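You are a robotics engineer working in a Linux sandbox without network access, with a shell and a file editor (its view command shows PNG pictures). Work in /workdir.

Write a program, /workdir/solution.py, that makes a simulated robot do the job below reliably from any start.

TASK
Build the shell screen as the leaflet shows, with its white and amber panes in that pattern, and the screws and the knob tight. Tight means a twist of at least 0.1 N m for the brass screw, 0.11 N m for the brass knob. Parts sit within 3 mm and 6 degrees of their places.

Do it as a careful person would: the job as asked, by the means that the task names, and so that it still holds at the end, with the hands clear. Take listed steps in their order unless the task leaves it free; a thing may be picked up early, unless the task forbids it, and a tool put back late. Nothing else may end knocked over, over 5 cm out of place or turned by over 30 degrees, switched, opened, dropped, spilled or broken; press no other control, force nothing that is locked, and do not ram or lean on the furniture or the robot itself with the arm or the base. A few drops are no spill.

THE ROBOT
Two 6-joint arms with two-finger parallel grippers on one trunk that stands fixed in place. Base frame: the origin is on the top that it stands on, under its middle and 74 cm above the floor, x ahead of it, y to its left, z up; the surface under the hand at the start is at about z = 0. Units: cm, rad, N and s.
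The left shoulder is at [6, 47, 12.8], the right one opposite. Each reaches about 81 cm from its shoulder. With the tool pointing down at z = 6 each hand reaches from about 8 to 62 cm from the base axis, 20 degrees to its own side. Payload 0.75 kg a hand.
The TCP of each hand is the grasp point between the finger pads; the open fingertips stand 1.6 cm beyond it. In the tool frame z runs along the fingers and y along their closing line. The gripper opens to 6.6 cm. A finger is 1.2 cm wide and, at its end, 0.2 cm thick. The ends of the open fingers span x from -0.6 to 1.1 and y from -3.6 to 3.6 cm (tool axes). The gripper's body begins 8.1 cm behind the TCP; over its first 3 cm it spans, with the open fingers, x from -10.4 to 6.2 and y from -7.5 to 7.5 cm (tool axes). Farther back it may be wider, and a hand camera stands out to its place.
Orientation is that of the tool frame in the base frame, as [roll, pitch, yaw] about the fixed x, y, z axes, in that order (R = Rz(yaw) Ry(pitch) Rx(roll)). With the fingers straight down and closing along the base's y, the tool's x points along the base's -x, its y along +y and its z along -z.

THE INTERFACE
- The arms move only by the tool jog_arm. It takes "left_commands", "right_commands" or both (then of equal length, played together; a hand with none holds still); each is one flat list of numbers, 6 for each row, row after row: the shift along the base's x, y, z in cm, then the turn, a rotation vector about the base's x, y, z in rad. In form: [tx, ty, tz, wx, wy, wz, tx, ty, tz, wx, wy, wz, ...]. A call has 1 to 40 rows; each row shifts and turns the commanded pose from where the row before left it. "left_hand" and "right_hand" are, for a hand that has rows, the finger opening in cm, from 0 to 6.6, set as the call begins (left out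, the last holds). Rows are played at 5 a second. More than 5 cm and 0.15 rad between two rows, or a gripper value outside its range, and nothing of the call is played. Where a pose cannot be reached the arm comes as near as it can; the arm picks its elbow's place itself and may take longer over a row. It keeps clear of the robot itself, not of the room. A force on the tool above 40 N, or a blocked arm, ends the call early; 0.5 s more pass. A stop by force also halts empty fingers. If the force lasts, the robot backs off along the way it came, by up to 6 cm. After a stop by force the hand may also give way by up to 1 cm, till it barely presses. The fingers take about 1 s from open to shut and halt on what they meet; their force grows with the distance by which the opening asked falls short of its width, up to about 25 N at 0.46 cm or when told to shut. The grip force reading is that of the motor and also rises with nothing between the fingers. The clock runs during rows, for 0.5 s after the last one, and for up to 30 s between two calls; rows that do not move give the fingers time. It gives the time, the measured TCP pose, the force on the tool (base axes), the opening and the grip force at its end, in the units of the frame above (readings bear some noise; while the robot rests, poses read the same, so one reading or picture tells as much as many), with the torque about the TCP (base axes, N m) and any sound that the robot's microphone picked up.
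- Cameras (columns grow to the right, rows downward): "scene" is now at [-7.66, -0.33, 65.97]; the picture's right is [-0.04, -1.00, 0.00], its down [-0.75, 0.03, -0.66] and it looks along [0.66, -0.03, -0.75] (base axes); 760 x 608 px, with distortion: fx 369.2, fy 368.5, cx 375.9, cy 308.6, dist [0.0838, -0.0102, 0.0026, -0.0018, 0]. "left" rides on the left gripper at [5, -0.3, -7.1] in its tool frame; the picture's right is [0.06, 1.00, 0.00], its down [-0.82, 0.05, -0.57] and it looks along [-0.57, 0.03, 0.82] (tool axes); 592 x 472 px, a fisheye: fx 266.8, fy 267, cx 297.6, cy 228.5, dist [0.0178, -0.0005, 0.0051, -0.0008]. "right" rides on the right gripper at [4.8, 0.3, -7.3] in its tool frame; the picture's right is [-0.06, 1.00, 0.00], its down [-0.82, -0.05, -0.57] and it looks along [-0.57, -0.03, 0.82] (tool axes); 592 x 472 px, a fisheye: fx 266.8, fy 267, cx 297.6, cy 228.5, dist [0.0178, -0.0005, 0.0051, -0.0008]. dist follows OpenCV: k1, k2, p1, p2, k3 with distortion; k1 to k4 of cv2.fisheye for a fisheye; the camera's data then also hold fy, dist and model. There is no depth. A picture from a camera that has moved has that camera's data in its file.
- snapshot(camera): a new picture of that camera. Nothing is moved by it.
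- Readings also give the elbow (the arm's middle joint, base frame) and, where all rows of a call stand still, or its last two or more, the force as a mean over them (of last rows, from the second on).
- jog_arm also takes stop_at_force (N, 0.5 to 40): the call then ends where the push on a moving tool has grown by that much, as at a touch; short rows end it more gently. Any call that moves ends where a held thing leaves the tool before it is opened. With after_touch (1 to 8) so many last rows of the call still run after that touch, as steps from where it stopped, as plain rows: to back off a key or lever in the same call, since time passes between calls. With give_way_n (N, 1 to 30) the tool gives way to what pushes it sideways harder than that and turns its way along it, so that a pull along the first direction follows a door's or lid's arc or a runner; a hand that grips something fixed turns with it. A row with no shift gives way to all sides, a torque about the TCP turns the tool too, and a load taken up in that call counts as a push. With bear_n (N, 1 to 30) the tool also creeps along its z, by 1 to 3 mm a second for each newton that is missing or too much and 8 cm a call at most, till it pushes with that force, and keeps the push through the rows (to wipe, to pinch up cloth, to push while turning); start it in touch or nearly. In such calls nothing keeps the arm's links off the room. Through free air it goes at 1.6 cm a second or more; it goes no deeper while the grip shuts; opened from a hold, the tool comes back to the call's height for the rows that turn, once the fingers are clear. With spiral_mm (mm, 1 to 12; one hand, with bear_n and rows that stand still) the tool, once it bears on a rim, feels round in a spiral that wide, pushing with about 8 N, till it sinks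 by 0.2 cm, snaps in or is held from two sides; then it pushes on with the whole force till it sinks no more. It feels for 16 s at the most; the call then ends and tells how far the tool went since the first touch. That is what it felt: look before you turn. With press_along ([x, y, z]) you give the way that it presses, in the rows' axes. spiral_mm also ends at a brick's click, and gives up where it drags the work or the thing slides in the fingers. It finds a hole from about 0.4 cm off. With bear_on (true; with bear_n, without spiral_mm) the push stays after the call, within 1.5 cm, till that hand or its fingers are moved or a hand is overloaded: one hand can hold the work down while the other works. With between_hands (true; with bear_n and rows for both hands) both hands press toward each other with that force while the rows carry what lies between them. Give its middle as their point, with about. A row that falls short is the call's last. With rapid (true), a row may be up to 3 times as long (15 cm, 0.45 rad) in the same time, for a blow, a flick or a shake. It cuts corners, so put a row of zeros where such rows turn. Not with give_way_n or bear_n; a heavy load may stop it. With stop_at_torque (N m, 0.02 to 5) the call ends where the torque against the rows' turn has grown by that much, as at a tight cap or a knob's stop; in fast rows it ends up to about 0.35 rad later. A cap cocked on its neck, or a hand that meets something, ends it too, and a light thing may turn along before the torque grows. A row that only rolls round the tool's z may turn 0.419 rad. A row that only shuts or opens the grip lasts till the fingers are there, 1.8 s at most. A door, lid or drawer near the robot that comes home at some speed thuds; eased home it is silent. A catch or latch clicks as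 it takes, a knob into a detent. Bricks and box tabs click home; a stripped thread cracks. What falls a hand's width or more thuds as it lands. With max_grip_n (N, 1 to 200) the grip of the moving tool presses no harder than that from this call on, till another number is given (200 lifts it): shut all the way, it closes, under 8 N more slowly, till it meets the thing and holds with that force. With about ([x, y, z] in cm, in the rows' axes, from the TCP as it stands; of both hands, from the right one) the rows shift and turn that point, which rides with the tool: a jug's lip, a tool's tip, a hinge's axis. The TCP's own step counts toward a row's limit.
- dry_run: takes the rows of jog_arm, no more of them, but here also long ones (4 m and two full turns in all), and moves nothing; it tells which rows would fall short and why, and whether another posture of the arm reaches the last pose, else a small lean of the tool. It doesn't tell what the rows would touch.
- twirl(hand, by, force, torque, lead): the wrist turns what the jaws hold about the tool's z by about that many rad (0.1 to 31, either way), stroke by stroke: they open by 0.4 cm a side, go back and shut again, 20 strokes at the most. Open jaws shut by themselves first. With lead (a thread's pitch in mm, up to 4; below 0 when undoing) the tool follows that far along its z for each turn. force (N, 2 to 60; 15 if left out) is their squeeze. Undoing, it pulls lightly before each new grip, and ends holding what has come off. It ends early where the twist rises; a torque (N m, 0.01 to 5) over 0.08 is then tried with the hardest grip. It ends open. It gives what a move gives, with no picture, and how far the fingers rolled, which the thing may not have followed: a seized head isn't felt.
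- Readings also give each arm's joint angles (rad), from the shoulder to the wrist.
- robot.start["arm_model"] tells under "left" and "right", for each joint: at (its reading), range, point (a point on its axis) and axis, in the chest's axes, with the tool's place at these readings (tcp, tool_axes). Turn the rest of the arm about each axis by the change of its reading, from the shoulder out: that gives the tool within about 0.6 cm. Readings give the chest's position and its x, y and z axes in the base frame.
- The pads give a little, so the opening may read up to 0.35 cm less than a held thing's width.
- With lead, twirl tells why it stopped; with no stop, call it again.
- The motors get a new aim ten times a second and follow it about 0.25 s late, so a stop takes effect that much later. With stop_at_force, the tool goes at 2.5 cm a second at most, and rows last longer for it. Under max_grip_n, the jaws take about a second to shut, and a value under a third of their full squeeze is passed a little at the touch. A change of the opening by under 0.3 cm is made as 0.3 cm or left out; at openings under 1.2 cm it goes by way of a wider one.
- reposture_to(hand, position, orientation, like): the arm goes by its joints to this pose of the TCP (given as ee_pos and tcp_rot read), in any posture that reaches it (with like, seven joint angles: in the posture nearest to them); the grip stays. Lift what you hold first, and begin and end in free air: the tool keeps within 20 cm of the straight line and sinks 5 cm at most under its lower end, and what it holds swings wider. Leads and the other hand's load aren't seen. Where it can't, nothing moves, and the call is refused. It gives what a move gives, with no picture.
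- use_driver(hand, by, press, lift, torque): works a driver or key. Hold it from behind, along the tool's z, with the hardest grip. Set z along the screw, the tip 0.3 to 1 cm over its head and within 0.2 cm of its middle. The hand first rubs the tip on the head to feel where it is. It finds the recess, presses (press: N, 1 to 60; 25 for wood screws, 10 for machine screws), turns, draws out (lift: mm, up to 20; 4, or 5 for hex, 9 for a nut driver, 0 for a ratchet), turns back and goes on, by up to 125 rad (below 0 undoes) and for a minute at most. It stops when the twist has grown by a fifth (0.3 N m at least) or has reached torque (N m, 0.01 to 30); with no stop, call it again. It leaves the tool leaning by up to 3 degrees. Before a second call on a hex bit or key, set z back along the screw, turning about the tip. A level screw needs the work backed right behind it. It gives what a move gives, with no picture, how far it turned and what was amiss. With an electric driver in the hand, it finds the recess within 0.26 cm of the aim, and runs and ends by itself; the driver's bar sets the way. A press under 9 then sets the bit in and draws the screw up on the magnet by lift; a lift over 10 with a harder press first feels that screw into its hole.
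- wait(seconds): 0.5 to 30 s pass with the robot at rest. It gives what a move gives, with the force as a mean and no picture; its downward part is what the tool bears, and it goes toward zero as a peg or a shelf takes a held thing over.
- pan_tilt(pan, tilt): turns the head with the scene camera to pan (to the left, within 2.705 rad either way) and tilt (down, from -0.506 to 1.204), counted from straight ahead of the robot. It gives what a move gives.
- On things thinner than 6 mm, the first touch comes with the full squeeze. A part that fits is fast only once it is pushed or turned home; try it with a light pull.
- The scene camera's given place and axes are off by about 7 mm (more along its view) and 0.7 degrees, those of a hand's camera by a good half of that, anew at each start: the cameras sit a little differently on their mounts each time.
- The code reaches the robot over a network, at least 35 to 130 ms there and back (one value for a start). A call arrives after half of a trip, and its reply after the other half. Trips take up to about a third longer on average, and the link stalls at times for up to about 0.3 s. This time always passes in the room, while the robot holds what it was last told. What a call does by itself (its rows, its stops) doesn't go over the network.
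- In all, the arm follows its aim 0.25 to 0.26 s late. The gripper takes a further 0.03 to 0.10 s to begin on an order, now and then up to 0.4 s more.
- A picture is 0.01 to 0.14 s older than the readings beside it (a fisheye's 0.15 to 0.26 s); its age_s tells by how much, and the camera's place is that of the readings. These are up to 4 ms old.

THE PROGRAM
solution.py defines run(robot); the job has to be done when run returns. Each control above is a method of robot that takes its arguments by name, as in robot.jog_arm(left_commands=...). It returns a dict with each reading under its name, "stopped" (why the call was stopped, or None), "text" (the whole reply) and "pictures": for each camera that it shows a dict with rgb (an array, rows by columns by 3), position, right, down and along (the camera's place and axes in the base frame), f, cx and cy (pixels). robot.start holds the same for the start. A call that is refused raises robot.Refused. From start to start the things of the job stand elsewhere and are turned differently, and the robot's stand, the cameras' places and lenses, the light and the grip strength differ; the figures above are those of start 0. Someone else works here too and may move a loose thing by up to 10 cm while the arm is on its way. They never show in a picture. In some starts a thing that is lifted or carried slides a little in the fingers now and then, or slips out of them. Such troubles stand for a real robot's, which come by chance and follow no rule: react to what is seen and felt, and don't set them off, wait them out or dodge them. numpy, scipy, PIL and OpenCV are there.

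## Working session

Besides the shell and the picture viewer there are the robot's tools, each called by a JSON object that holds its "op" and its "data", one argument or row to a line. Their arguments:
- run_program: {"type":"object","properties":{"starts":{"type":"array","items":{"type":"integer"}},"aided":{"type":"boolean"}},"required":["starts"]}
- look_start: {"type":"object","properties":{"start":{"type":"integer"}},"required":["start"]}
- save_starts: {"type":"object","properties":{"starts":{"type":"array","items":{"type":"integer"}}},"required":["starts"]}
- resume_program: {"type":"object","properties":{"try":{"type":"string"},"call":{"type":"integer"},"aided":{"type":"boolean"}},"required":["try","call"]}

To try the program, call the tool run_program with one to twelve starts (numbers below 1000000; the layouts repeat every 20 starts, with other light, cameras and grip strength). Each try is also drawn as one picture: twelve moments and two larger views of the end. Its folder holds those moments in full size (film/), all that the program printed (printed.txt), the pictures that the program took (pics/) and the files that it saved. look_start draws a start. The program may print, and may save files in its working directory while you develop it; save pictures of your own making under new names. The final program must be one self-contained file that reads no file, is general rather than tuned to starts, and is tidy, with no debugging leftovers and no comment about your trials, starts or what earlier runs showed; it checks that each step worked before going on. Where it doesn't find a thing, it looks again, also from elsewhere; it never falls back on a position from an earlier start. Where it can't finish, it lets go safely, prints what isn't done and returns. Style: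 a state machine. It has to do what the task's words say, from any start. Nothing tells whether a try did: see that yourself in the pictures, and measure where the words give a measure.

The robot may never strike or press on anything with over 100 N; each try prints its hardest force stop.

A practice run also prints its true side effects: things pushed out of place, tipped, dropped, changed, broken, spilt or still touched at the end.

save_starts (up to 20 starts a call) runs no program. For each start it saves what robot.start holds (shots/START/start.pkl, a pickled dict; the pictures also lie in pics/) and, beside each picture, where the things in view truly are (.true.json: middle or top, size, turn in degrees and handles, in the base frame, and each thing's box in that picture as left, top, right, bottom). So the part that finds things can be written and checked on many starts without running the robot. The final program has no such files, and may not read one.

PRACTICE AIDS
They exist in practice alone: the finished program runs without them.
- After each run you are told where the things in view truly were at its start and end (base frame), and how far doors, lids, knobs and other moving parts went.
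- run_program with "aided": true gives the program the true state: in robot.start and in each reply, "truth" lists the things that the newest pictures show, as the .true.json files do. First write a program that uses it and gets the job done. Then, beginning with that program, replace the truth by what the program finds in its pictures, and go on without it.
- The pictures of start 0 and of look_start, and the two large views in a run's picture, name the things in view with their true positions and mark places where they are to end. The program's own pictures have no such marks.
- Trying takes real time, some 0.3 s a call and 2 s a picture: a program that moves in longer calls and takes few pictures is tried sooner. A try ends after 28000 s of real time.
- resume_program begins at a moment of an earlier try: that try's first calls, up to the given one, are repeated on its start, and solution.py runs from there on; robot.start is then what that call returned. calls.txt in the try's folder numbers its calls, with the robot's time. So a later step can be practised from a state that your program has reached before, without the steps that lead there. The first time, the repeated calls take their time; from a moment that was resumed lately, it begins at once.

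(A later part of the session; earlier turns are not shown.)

```bash
cd /workdir && sed -n 520,1031p src/d_job.py
```

```text
        fingers = (np.abs(x) < 1.7 - 0.3 * z) & (np.abs(y) < half + 1.2 - 0.45 * z) & (z < FINGERTIP) & (z > -8)
        return not (body | fingers).any() and self.arm.chain.reaches(tool)

    def plan_grasp(self, lie, place):
        """Chooses the straightest grasp with room for the part in a lie at a place. Tells whether there is one."""
        if lie is SCREWDRIVER and self.kind.side == "left":
            lie = DRIVER_BY_SHAFT
        if lie.twist or (not lie.toppled and tilt_of(place) < 0.12):
            place = levelled(place)
        self.kind = lie._replace(side=self.kind.side, stand=Stand(lie.stand.footprint), symmetry=1)
        self.place, self.stands = place, []
        half, plans = self.opening(2) / 2, []
        for turned, (sideways, forwards) in itertools.product(place @ turns(min(lie.symmetry, 8)), LEANS):
            lift = abs(sideways) * half + abs(forwards) * 0.5
            lean = FINGER_END @ twist([0, 0, -lift, sideways, -forwards, 0]) @ inverse(FINGER_END)
            tool = self.facing(turned) @ lie.grip @ lean
            roll = abs(wrap(heading(tool @ DOWNWARD) - self.arm.bearing(place)))
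            if (lie.toppled or not lift) and abs(sideways) * half < 0.6 and abs(tool[2, 1]) < 0.4 and tilt_of(tool) < 1:
                cost = np.hypot(sideways, forwards) + 0.7 * tilt_of(tool) + abs(tool[2, 1]) + 0.05 * roll
                plans.append((cost, tool, turned, lean))
        for _, tool, turned, lean in sorted(plans, key=lambda plan: plan[0]):
            if self.has_room(tool, half):
                self.place, self.lean = turned, lean
                return True
        return False

    def look_round(self, spot):
        """Three views of a spot from high up, by the hand on that side of the frame."""
        self.kind = self.kind._replace(side="left" if carry(inverse(self.world.frame), spot)[1] > 0 else "right")
        arm, middle = self.arm, pose(max(spot[0], 14), spot[1])
        self.withdraw(self.helper)
        for x, y in ((2, -7), (-7, 0), (2, 7)):
            goals = [middle @ pose(yaw=arm.bearing(middle)) @ hand(x - back, y, CLEAR_HEIGHT) for back in range(15)]
            self.travel(arm, next(filter(arm.chain.reaches, goals), arm.tool), width=WIDE_OPEN)
            yield arm.look()

    def approach(self, ways, on_frame):
        """Goes over the part if one of some ways (lie, place) leaves room. The frame makes way unless it lies on it."""
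        if not on_frame and not any(self.plan_grasp(*way) for way in ways):
            self.berth(self.helper.side)
        if room := any(self.plan_grasp(*way) for way in ways):
            self.travel(self.arm, self.over_place(6), width=self.opening(3))
        return room

    def close_in(self, spot, clue):
        """Looks at a spot from high up and from near. Gives the state that deals with the part, if it is there."""
        views = list(self.look_round(spot))
        fits = sorted((self.locate(lie, spot, clue, views) for lie in LIES[self.kind.name]), key=lambda each: -each[0])
        best, lie, place = fits[0]
        if best < 0.8:
            return None
        edges = np.abs(carry(inverse(self.world.frame) @ place @ lie.lying, Shape(lie.pieces).points))
        on_frame = ((edges[:, :2] < (12.5, 5)).all(1) & (edges[:, 2] > 1.8)).any()
        ways = [(way, each @ turn) for score, way, each in fits if score > best - 0.12 for turn in way.stand.turns]
        if self.approach(ways, on_frame):
            found, way = self.best_lie(self.arm.look(), self.place, 0.3, 0.4)
            if found.score < self.least_score() and not on_frame:
                return None
            if found.score > self.least_score() and self.approach([(way, found.pose)], on_frame):
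                return State.GRASP
        self.kind, self.place = lie._replace(side=self.kind.side), place
        return State.DRAG if (edges[:, :2] < (16, 8)).all(1).any() else None

    def suspects(self):
        """Spots where the part may be, each with its clue: the view and the map of hints that point there.

        First come those where the head's view has changed since the part was fetched, and its last place.
        """
        footprint = LIES[self.kind.name][0].stand.footprint
        size = max(footprint[:3])
        self.withdraw_both()
        view = self.world.overview()
        for arm in self.arms.values():
            view.hide(carry(arm.tool, box(-12, 7, -9, 9, -40, 3)[0]))
        hints = novelty(self.earlier, view) * (0.25 + 0.75 * likeness(view.rgb, footprint.material))
        x, y, plan = top_view(view, hints, WHOLE_TABLE, 1)
        plan = cv2.GaussianBlur(plan, (0, 0), 0.2 * size / CELL)
        spots = [np.array([x[peak], y[peak], 1]) for peak in peaks(x, y, plan, 0.03, size / 2 + 2, 3)]
        for spot in spots + ([] if self.place is None else [self.place[:3, 3]]):
            yield spot, (view, cv2.dilate(hints, np.ones((3, 3))))
        for arm in self.arms.values():
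            self.withdraw_both()
            for view, _ in self.surveys(arm, [(12, 20), (28, 20), (22, 36)]):
                self.hide_frame(view)
                fits = [self.best_lie(view, place, 0.5, 0.3)[0]
                        for place in scan(view, footprint, TRAY_FLOOR / 2, WHOLE_TABLE, 6)]
                for found in sorted(fits, key=lambda each: -each.score)[:3]:
                    if found.score > 0.4:
                        yield found.pose[:3, 3], (view, likeness(view.rgb, footprint.material))

    def search(self):
        """Looks all over the table for the part."""
        self.stage = State.SEARCH
        for spot, clue in self.suspects():
            if state := self.close_in(spot, clue):
                return state
        self.stage = State.FIND
        raise Trouble(f"no {self.kind.name} is to be found")

    def drag(self):
        """Bears with shut fingers, which slant away from the screen, on the part and draws it off the frame."""
        arm, frame = self.arm, self.world.frame
        edges = carry(inverse(frame) @ self.place @ self.kind.lying, Shape(self.kind.pieces).points)
        out = edges[:, 1] * arm.sign
        x, y, z = edges[out >= min(1.2, np.median(out))].mean(0)
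        y, z = max(y * arm.sign, 1.2), z + min(self.kind.stand.footprint[:3]) / 2
        slanting = twist([0, 0, 0, -0.7 * arm.sign, 0, 0]) @ DOWNWARD @ inverse(FINGER_END)
        start, outward = frame @ pose(x, y * arm.sign, z + 0.6) @ slanting, frame[:3, 1] * arm.sign
        self.travel(arm, raised(pose(*3 * outward) @ start, 4), width=0)
        arm.move(raised(start, 1), start, step=1)
        for _ in range(int(max(2, (8.5 - y) / 1.5))):
            arm.touch_down((0, 0, -1))
            pressed = raised(arm.tool, -0.35)
            arm.move(pressed, pose(*1.5 * outward) @ pressed, step=0.5, touching=True)
        arm.move(raised(arm.tool, 4), step=1)
        raise Trouble(f"the {self.kind.name} lay where the hand has no room")

    # ----- Taking a part

    def slip_doubt(self):
        """How the held part may have shifted in the fingers, as a covariance in its own axes."""
        to_part = adjoint(inverse(self.held) @ pose(z=1))
        lengthwise = 0.03 if self.step.kind is BRASS_SCREW and not self.kind.toppled else 0.1
        angles = (0.02, 0.03, 0.03) if self.step.kind is SCREWDRIVER else (0.015, 0.03, 0.01)
        return to_part @ spread(0.12, 0.03, lengthwise, *angles) @ to_part.T

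    def trace_held(self, views, guesses, doubt):
        """Fits the held part in views, each of which refines the last. Gives its pose and the scores."""
        scores = []
        for view in views:
            found = best_fit(view, Shape(self.kind.pieces), guesses, doubt, [(self.screen, self.world.frame)])
            scores.append(found.score)
            if found.score > SEEN:
                guesses = [found.pose]
                doubt = self.slip_doubt() if self.step.kind is SCREWDRIVER else found.covariance + VIEW_MISMATCH
        return guesses[0], scores

    def find_held(self, *views):
        """Finds the part in the fingers. Unless all views agree, it may have slid down or turned.

        The screwdriver's handle is not quite round, so its shaft in the first view has the last word.
        A screw that is held by its shank is hidden by the fingers.
        """
        if self.step.kind is BRASS_SCREW and self.kind.toppled:
            return
        tool, doubt, driver = self.arm.tool, self.slip_doubt(), self.step.kind is SCREWDRIVER
        place, scores = self.trace_held(views, [tool @ self.held], doubt)
        if min(scores) < 0.55:
            swings = [swung(self.held, swing) for swing in np.arange(-0.2, 1.9, 0.2) if driver]
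            rival, rival_scores = self.trace_held(views[::-1], tool @ [self.held, *swings], 12 * doubt)
            if sum(rival_scores) > sum(scores) + 0.25 * (len(views) - 1) or max(scores) < SEEN:
                place, scores = rival, rival_scores
        if max(scores) < SEEN:
            raise Trouble(f"the {self.kind.name} is not as it was in the fingers")
        if driver:
            found = fit(views[0], Shape(SHAFT, DRIVER), place, doubt / 2, [(self.screen, self.world.frame)])
            place = found.pose if found.score > 0.5 else place
        self.held = inverse(tool) @ place

    def grasp(self):
        """Takes the part from above. For a toppled one the fingertips go down to the floor.

        Every other attempt opens the fingers less, as a neighbour may lie close.
        """
        arm, kind = self.arm, self.kind
        arm.move(self.over_place(3), width=self.opening(2 - self.setbacks % 2))
        if not self.sight_place(0.2, 0.08):
            raise Trouble(f"the {kind.name} is gone")
        goal = self.over_place()
        arm.move(goal @ pose(z=-0.8), step=1)
        arm.move(goal, step=0.6)
        arm.settle(goal, sideways=0.1, upward=0.15)
        if kind.toppled:
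            arm.touch_down()
        miss = untwist(inverse(self.facing(self.place) @ kind.grip @ FINGER_END) @ arm.tool @ FINGER_END)
        arm.grip(0, LIGHT_GRIP if kind.thickness > 5 else FULL_GRIP)
        if not grips(arm, kind):
            raise Trouble(f"the fingers missed the {kind.name}")
        tool = kind.grip @ FINGER_END @ twist(miss * [1, 0, 1, 0, 1, 0]) @ inverse(FINGER_END)
        self.held = inverse(tool) @ kind.lying
        self.stage = State.CARRY
        if self.step.kind is SCREWDRIVER:
            self.stage = State.STOW if self.step.seat is None else State.STAND_UP
            self.driver_home = self.place if self.driver_home is None else self.driver_home
        if kind.toppled:
            self.stage = State.HAND_OVER
        arm.move(raised(arm.tool, 4), step=1)
        self.find_held(arm.look())
        return self.stage if kind is self.step.kind else State.PARK

    def hand_over(self):
        """The other hand takes a toppled part by its top. The two hands meet in a V, high over the frame."""
        giver, taker, kind = self.arm, self.helper, self.step.kind
        grip = hand(0, 0, HANDLE_MIDDLE + 0.3) if kind is SCREWDRIVER else kind.grip
        giving, taking = inverse(self.held), grip
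        up, across = -giving[:3, 2] - taking[:3, 2], taking[:3, 2] - giving[:3, 2]
        turn = Rotation.align_vectors([(0, 0, 1), (0, giver.sign, 0)], [up, across])[0]
        meeting = twist([*MEETING, *turn.as_rotvec()]) @ pose(*-giving[:3, 3])
        grip = max(turns(2) @ grip, key=lambda each: -(meeting @ each)[:2, 0] @ (1, giver.sign))
        self.withdraw(taker)
        self.travel(giver, meeting @ giving, MEETING[2])
        self.find_held(giver.look())
        part = giver.tool @ self.held
        taker.move(part @ grip @ pose(z=-8), part @ grip @ pose(z=-3), width=min(kind.thickness + 2, WIDE_OPEN))
        view = taker.look()
        giver.hide_fingers(view)
        to_part = adjoint(pose(*grip[:3, 3]))
        found = fit(view, Shape(kind.pieces), part, to_part @ spread(0.35, 0.35, 0.25, 0.02, 0.02, 0.02) @ to_part.T)
        part = found.pose if found.score > 0.5 else part
        taker.move(part @ grip @ pose(z=-0.8), step=1)
        taker.move(part @ grip, step=0.6)
        taker.settle(part @ grip, sideways=0.1, upward=0.15)
        miss = untwist(inverse(part @ grip) @ taker.tool)
        taker.grip(0)
        taken = grips(taker, kind)
        leaving = giver if taken else taker
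        if taken:
            self.kind = kind._replace(side=taker.side)
            self.stage = State.STOW if self.step.seat is None else State.CARRY
            self.held = inverse(grip @ twist(miss * [1, 0, 1, 0, 1, 0]))
            self.place, self.lean = pose(14, 22 * taker.sign), np.eye(4)
        leaving.grip(min(leaving.width + 2, WIDE_OPEN))
        leaving.move(leaving.tool @ pose(z=-5), step=1)
        self.withdraw(leaving)
        if not taken:
            raise Trouble(f"the {taker.side} hand missed the {kind.name}")
        taker.move(pose(y=14 * taker.sign) @ taker.tool)
        self.withdraw(taker)
        self.find_held(taker.look())
        return State.PARK

    # ----- Fitting a part

    def over_seat(self, height, shift=(0, 0)):
        """The hand's pose that has the part's foot at a height over its seat. Round parts go straight down."""
        place, foot = self.seat @ pose(*shift, height - self.step.seat[2, 3]), self.held[:3, 3]
        return self.arm.leaning(place @ (DOWNWARD @ pose(*-foot) if self.kind.twist else inverse(self.held)), foot)

    def foot(self):
        """The height of the held part's foot."""
        return (self.arm.tool @ self.held)[2, 3] - self.world.frame[2, 3]

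    def watch(self, height, aside=0):
        """Puts the idle hand where it sees the screen from the side, about the seat and this height."""
        sign, along = self.helper.sign, np.clip(self.step.seat[0, 3], -BAY, BAY) + aside
        height = max(13, height + (10 if self.kind.twist else 6))
        goal = self.world.frame @ hand(along, 16 * sign, height, -sign * np.pi / 2, 0.65)
        if np.linalg.norm(gap(goal, self.helper.tool)[:3]) > 1:
            self.helper.move(goal, width=WIDE_OPEN)

    def sight_both(self):
        """Finds the screen and the held part in the views of both hands."""
        self.world.loosen_frame(0.05, 0.004)
        views = {arm: arm.look() for arm in (self.arm, self.helper)}
        seen = False
        for arm, view in views.items():
            view.camera = arm.tool @ arm.mount
            self.arm.hide_fingers(view)
            part = (Shape(self.kind.pieces), self.arm.tool @ self.held)
            seen |= self.world.sight_frame(view, self.screen, arm, [part])
        if not seen:
            raise Trouble("the frame is not where it was")
        views[self.arm].camera = self.arm.tool @ self.arm.mount
        self.find_held(*views.values())

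    def carry(self):
        arm, kind = self.arm, self.kind
        self.watch(kind.entry)
        hover = self.over_seat(kind.entry + 1.6)
        if self.step.kind is GROOVED_POST:
            self.travel(arm, self.over_seat(kind.entry + 1.6, (0, 8 * arm.sign)), hover[2, 3])
            arm.move(hover)
        else:
            self.travel(arm, hover, hover[2, 3] + 0.8)
        self.sight_both()
        return State.TIGHTEN if self.step.kind is SCREWDRIVER else State.INSERT

    def aim(self, shift):
        """Lines the held part up just over its seat."""
        arm, entry = self.arm, self.kind.entry
        hover = self.over_seat(entry + 0.5, shift)
        if np.linalg.norm(gap(hover, arm.tool)[3:]) > 0.012 or self.foot() > entry + 1:
            arm.move(hover, step=0.6)
        for last in (False, True):
            foot = self.held[:3, 3]
            arm.line_up(foot, carry(self.over_seat(entry, shift), foot), 0.5)
            if not last:
                self.sight_both()

    def let_go(self, stage):
        """Opens the fingers. Without the part in them, the step goes on from this stage."""
        self.held, self.stage = None, stage
        self.arm.grip(self.opening(1.5))

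    def insert(self):
        arm, kind, seat = self.arm, self.kind, self.step.seat[2, 3]
        for shift in AIM_SHIFTS:
            self.aim(shift)
            arm.dip(self.foot() - kind.entry + 0.7)
            self.sight_both()
            if self.foot() < kind.entry - 0.3:
                lowest = seat + 0.1 if kind.twist else max(seat - 0.6, LOWEST_IN_BAY - self.held[2, 3])
                arm.move(self.over_seat(lowest), step=0.4 if kind.twist else 0.8, touching=True)
                if self.foot() < max(seat + 0.95, lowest + 0.6):
                    break
            arm.dip(self.foot() - kind.entry - 0.5)
        else:
            raise Trouble(f"the {kind.name} would not go in")
        if kind.twist:
            return self.reach_stage(State.FASTEN)
        self.let_go(State.CHECK)
        arm.move(raised(arm.tool, max(3, 21 - arm.tool[2, 3])), step=1.5)
        return State.CHECK

    def fasten(self):
        """Runs a screw or the knob down with the fingers, stroke by stroke, until the twist rises.

        The hand bears down on the knob, so that the frame does not turn along.
        """
        arm, kind = self.arm, self.step.kind
        self.withdraw(self.helper)
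        if self.held is not None:
            arm.roll(ROLL_RANGE, 0.2)
            self.let_go(State.FASTEN)
        else:
            self.travel(arm, arm.leaning(self.seat @ kind.grip @ pose(z=-2)), width=kind.thickness + 1.5)
        for stroke in range(12):
            arm.roll(-ROLL_RANGE, 0.4)
            self.world.loosen_frame(0.1, 0.008)
            self.sight_frame(arm)
            seat = pose(*self.seat[:3, 3], heading(arm.tool @ DOWNWARD))
            grip = arm.leaning(raised(seat @ kind.grip, 0.2 + max(0, 0.35 - 0.09 * stroke)), (0, 0, FINGERTIP))
            arm.settle(grip, (0, 0, FINGERTIP), upward=0.1)
            arm.grip(0)
            if not grips(arm, kind):
                raise Trouble(f"the fingers missed the {kind.name}")
            if kind is BRASS_KNOB:
                arm.dip(0.6)
            tight = all(arm.roll(ROLL_RANGE, pace, stop_at_torque=kind.twist) for pace in (0.2, 0.1))
            self.let_go(State.CHECK if tight else State.FASTEN)
            if kind is BRASS_KNOB:
                arm.dip(-0.4)
            if tight:
                break
        else:
            if kind is BRASS_KNOB:
                raise Trouble("the knob does not get tight")
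        arm.move(arm.leaning(raised(arm.tool, 3)), step=1.5)
        return State.CHECK

    def inspect(self, aside):
        """Fits the part in its seat: a round one from above, others from the side."""
        kind, eye = self.kind, self.arm if self.kind.twist else self.helper
        if kind.twist:
            self.travel(eye, eye.leaning(self.seat @ pose(yaw=aside) @ kind.grip @ pose(z=-3.5)))
        else:
            self.withdraw(self.arm)
            self.watch(max(corners[:, 2].max() for corners, _ in moved(kind.pieces, self.step.seat)), 4 * aside)
        self.world.loosen_frame(0.1, 0.008)
        view = self.sight_frame(eye)
        return fit(view, Shape(kind.pieces), self.seat, spread(0.1, 0.05, 0.4, 0.01, 0.02, 0.01),
                   [(self.screen, self.world.frame)])

    def check(self):
        """Makes sure, from up to three sides, that the part is in its seat and all the way down."""
        kind, seen = self.kind, False
        for found in map(self.inspect, (0, 1, -1)):
            if found.score > (0.38 if kind.twist else 0.53):
                seen = True
                if gap(found.pose, self.seat)[2] < 0.3:
                    break
        else:
            self.stage = (State.FASTEN if kind.twist else State.CHECK) if seen else State.SEARCH
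            raise Trouble(f"the {kind.name} is not {'quite home' if seen else 'in its seat'}")
        self.withdraw_both()
        self.count_step()
        return State.PARK if self.done < len(LEAFLET) else State.FINISH

    # ----- The screwdriver

    def on_tip(self, spot, yaw, tilt, swing):
        """The hand's pose that has the screwdriver's tip on a spot, at this angle to the fingers."""
        turned = hand(yaw=yaw, tilt=tilt)
        return pose(*(spot - (turned @ swung(self.held, swing))[:3, 3])) @ turned

    def stand_up(self):
        """Sets the screwdriver on its tip and swings the hand up in stages, so that it pivots in a light grip.

        It leans the way it is to pivot, so that the push on its tip helps. Meanwhile the hand goes sideways
        until it is over the tip, and a little more, as the push bends the arm the other way.
        """
        arm, spot = self.arm, np.r_[self.driver_home[:2, 3] + (0, 7), TRAY_FLOOR]
        yaw = arm.bearing(self.driver_home) + 1.65
        self.travel(arm, hand(*spot[:2], 14, yaw), 14)
        self.find_held(arm.look())
        for _ in range(8):
            swing = swing_of(self.held)
            if (abs(swing) < 0.035 and slant_of(self.held) < 0.06) or swing > STEEPEST_TILT + 0.12:
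                break
            stages = [(min(each + np.clip(4 * swing, -PIVOT_LEAN, PIVOT_LEAN), STEEPEST_TILT), each)
                      for each in np.linspace(swing, max(swing - 0.45, 0.2 * swing), 9)]
            arm.move(*(self.on_tip(spot + [0, 0, height], yaw, *stages[0]) for height in (2, 1)))
            arm.grip(0, LIGHT_GRIP)
            way = [self.on_tip(spot - [0, 0, PRESS], yaw, *stage) @ pose(y=sideways)
                   for stage, sideways in zip(stages, np.linspace(0, self.held[1, 3] + PRESS / 2, 9))]
            arm.follow([*(raised(way[0], height) for height in (1, 0.6, 0.3, 0, 0)), *way], touching=True)
            arm.grip(0)
            arm.move(raised(arm.tool, 2), step=1)
            self.held = swung(self.held, stages[-1][1])
            self.find_held(arm.look())
        if slant_of(self.held) > 0.08:
            self.lay_driver_down()
            raise Trouble("the screwdriver has to be taken anew")
        return self.reach_stage(State.CARRY)

    def drive(self):
        """Presses the screwdriver down and turns it. Tells whether the screw stopped it."""
        self.arm.dip(self.foot() - self.kind.entry + 1)
        return self.arm.roll(ROLL_RANGE, 0.12, self.held[:3, 3], stop_at_torque=self.kind.twist)

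    def tighten(self):
        for shift in AIM_SHIFTS:
            self.aim(shift)
            if abs(swing_of(self.held)) > 0.09 or slant_of(self.held) > 0.125:
                self.stage = State.STAND_UP
                raise Trouble("the screwdriver has tilted in the fingers")
            tight = self.drive() and self.drive()
            self.arm.dip(-1)
            self.world.loosen_frame(0.25, 0.025)
            if tight:
                break
        else:
            raise Trouble("the screw does not get tight")
        self.count_step()
        return self.reach_stage(State.STOW if self.step.seat is None else State.CARRY)

    def lay_driver_down(self):
        """Sets the screwdriver's tip where it lay and lowers the handle, which pivots in a light grip."""
        arm, home = self.arm, self.facing(self.driver_home)
        spot, yaw = np.r_[carry(home, (HANDLE_MIDDLE, 0, 0))[:2], TRAY_FLOOR], heading(home) + np.pi
        way = [self.on_tip(spot - [0, 0, 0.1], yaw, min(0, swing / 2 - PIVOT_LEAN), swing)
               for swing in np.linspace(min(swing_of(self.held), STEEPEST_TILT), STEEPEST_TILT, 26)]
        way = [raised(each, max(0, TRAY_FLOOR + FINGERTIP + 0.35 - each[2, 3])) for each in way]
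        self.travel(arm, raised(way[0], 3), RAIL_TOP + 9.5)
        arm.move(raised(way[0], 0.9), step=1)
        arm.grip(0, LIGHT_GRIP)
        arm.move(way[0], step=0.4, touching=True)
        arm.follow(way, touching=True)
        self.let_go(State.FIND)
        arm.move(raised(arm.tool, 6), step=1)

    def stow(self):
        self.lay_driver_down()
        self.place, self.stands = self.driver_home, []
        seen, off = self.sight_place(0.8, 0.2), gap(self.place, self.driver_home)
        if self.setbacks == 0 and not (seen and np.hypot(*off[:2]) < 3.5 and abs(off[5]) < 0.4):
            raise Trouble("the screwdriver is not in its place")
        self.withdraw_both()
        self.count_step()
        return State.PARK

    # ----- Setbacks and the end

    def lose_part(self):
        """The fingers are empty. A part that slipped out right over its seat may have gone in."""
        foot, kind = self.arm.tool @ self.held, self.step.kind
        over_seat = kind is not SCREWDRIVER and np.hypot(*gap(foot, self.seat)[:2]) < 1
        self.held, self.kind, self.stage = None, kind, State.CHECK if over_seat else State.SEARCH

    def free_hands(self):
        """Withdraws both hands. Only a part that is carried and still there stays in the fingers."""
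        if self.held is not None:
            self.arm.grip(0)
            if not grips(self.arm, self.kind):
                self.lose_part()
            elif self.stage is State.FASTEN:
                self.held = None
        for arm in self.arms.values():
            if arm is not self.arm or self.held is None:
                arm.grip(min(arm.width + 1.5, WIDE_OPEN))
        for arm in (self.helper, self.arm):
            arm.bend_elbow()
            self.withdraw(arm)

    def recover(self):
        self.free_hands()
        if self.stage is State.CALIBRATE:
            return State.CALIBRATE
        if self.stage in (State.FIND, State.SEARCH):
            self.kind = self.step.kind
        self.find_frame()
        return State.SEARCH if self.stage is State.SEARCH else State.PARK

    def give_up(self):
        """Puts a held part back where it came from."""
        self.free_hands()
        if self.held is not None and self.step.kind is SCREWDRIVER and not self.kind.toppled:
            self.lay_driver_down()
        elif self.held is not None:
            goal = self.facing(self.place) @ self.kind.lying @ inverse(self.held)
            self.travel(self.arm, raised(goal, 3), self.kind.entry + 2.4 + self.held[2, 3])
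            self.arm.move(raised(goal, 0.2), step=0.6, touching=True)
            self.let_go(State.FIND)
        return State.FINISH

    def finish(self):
        self.withdraw_both()
        return State.DONE


def run(robot):
    Job(robot).run()
```

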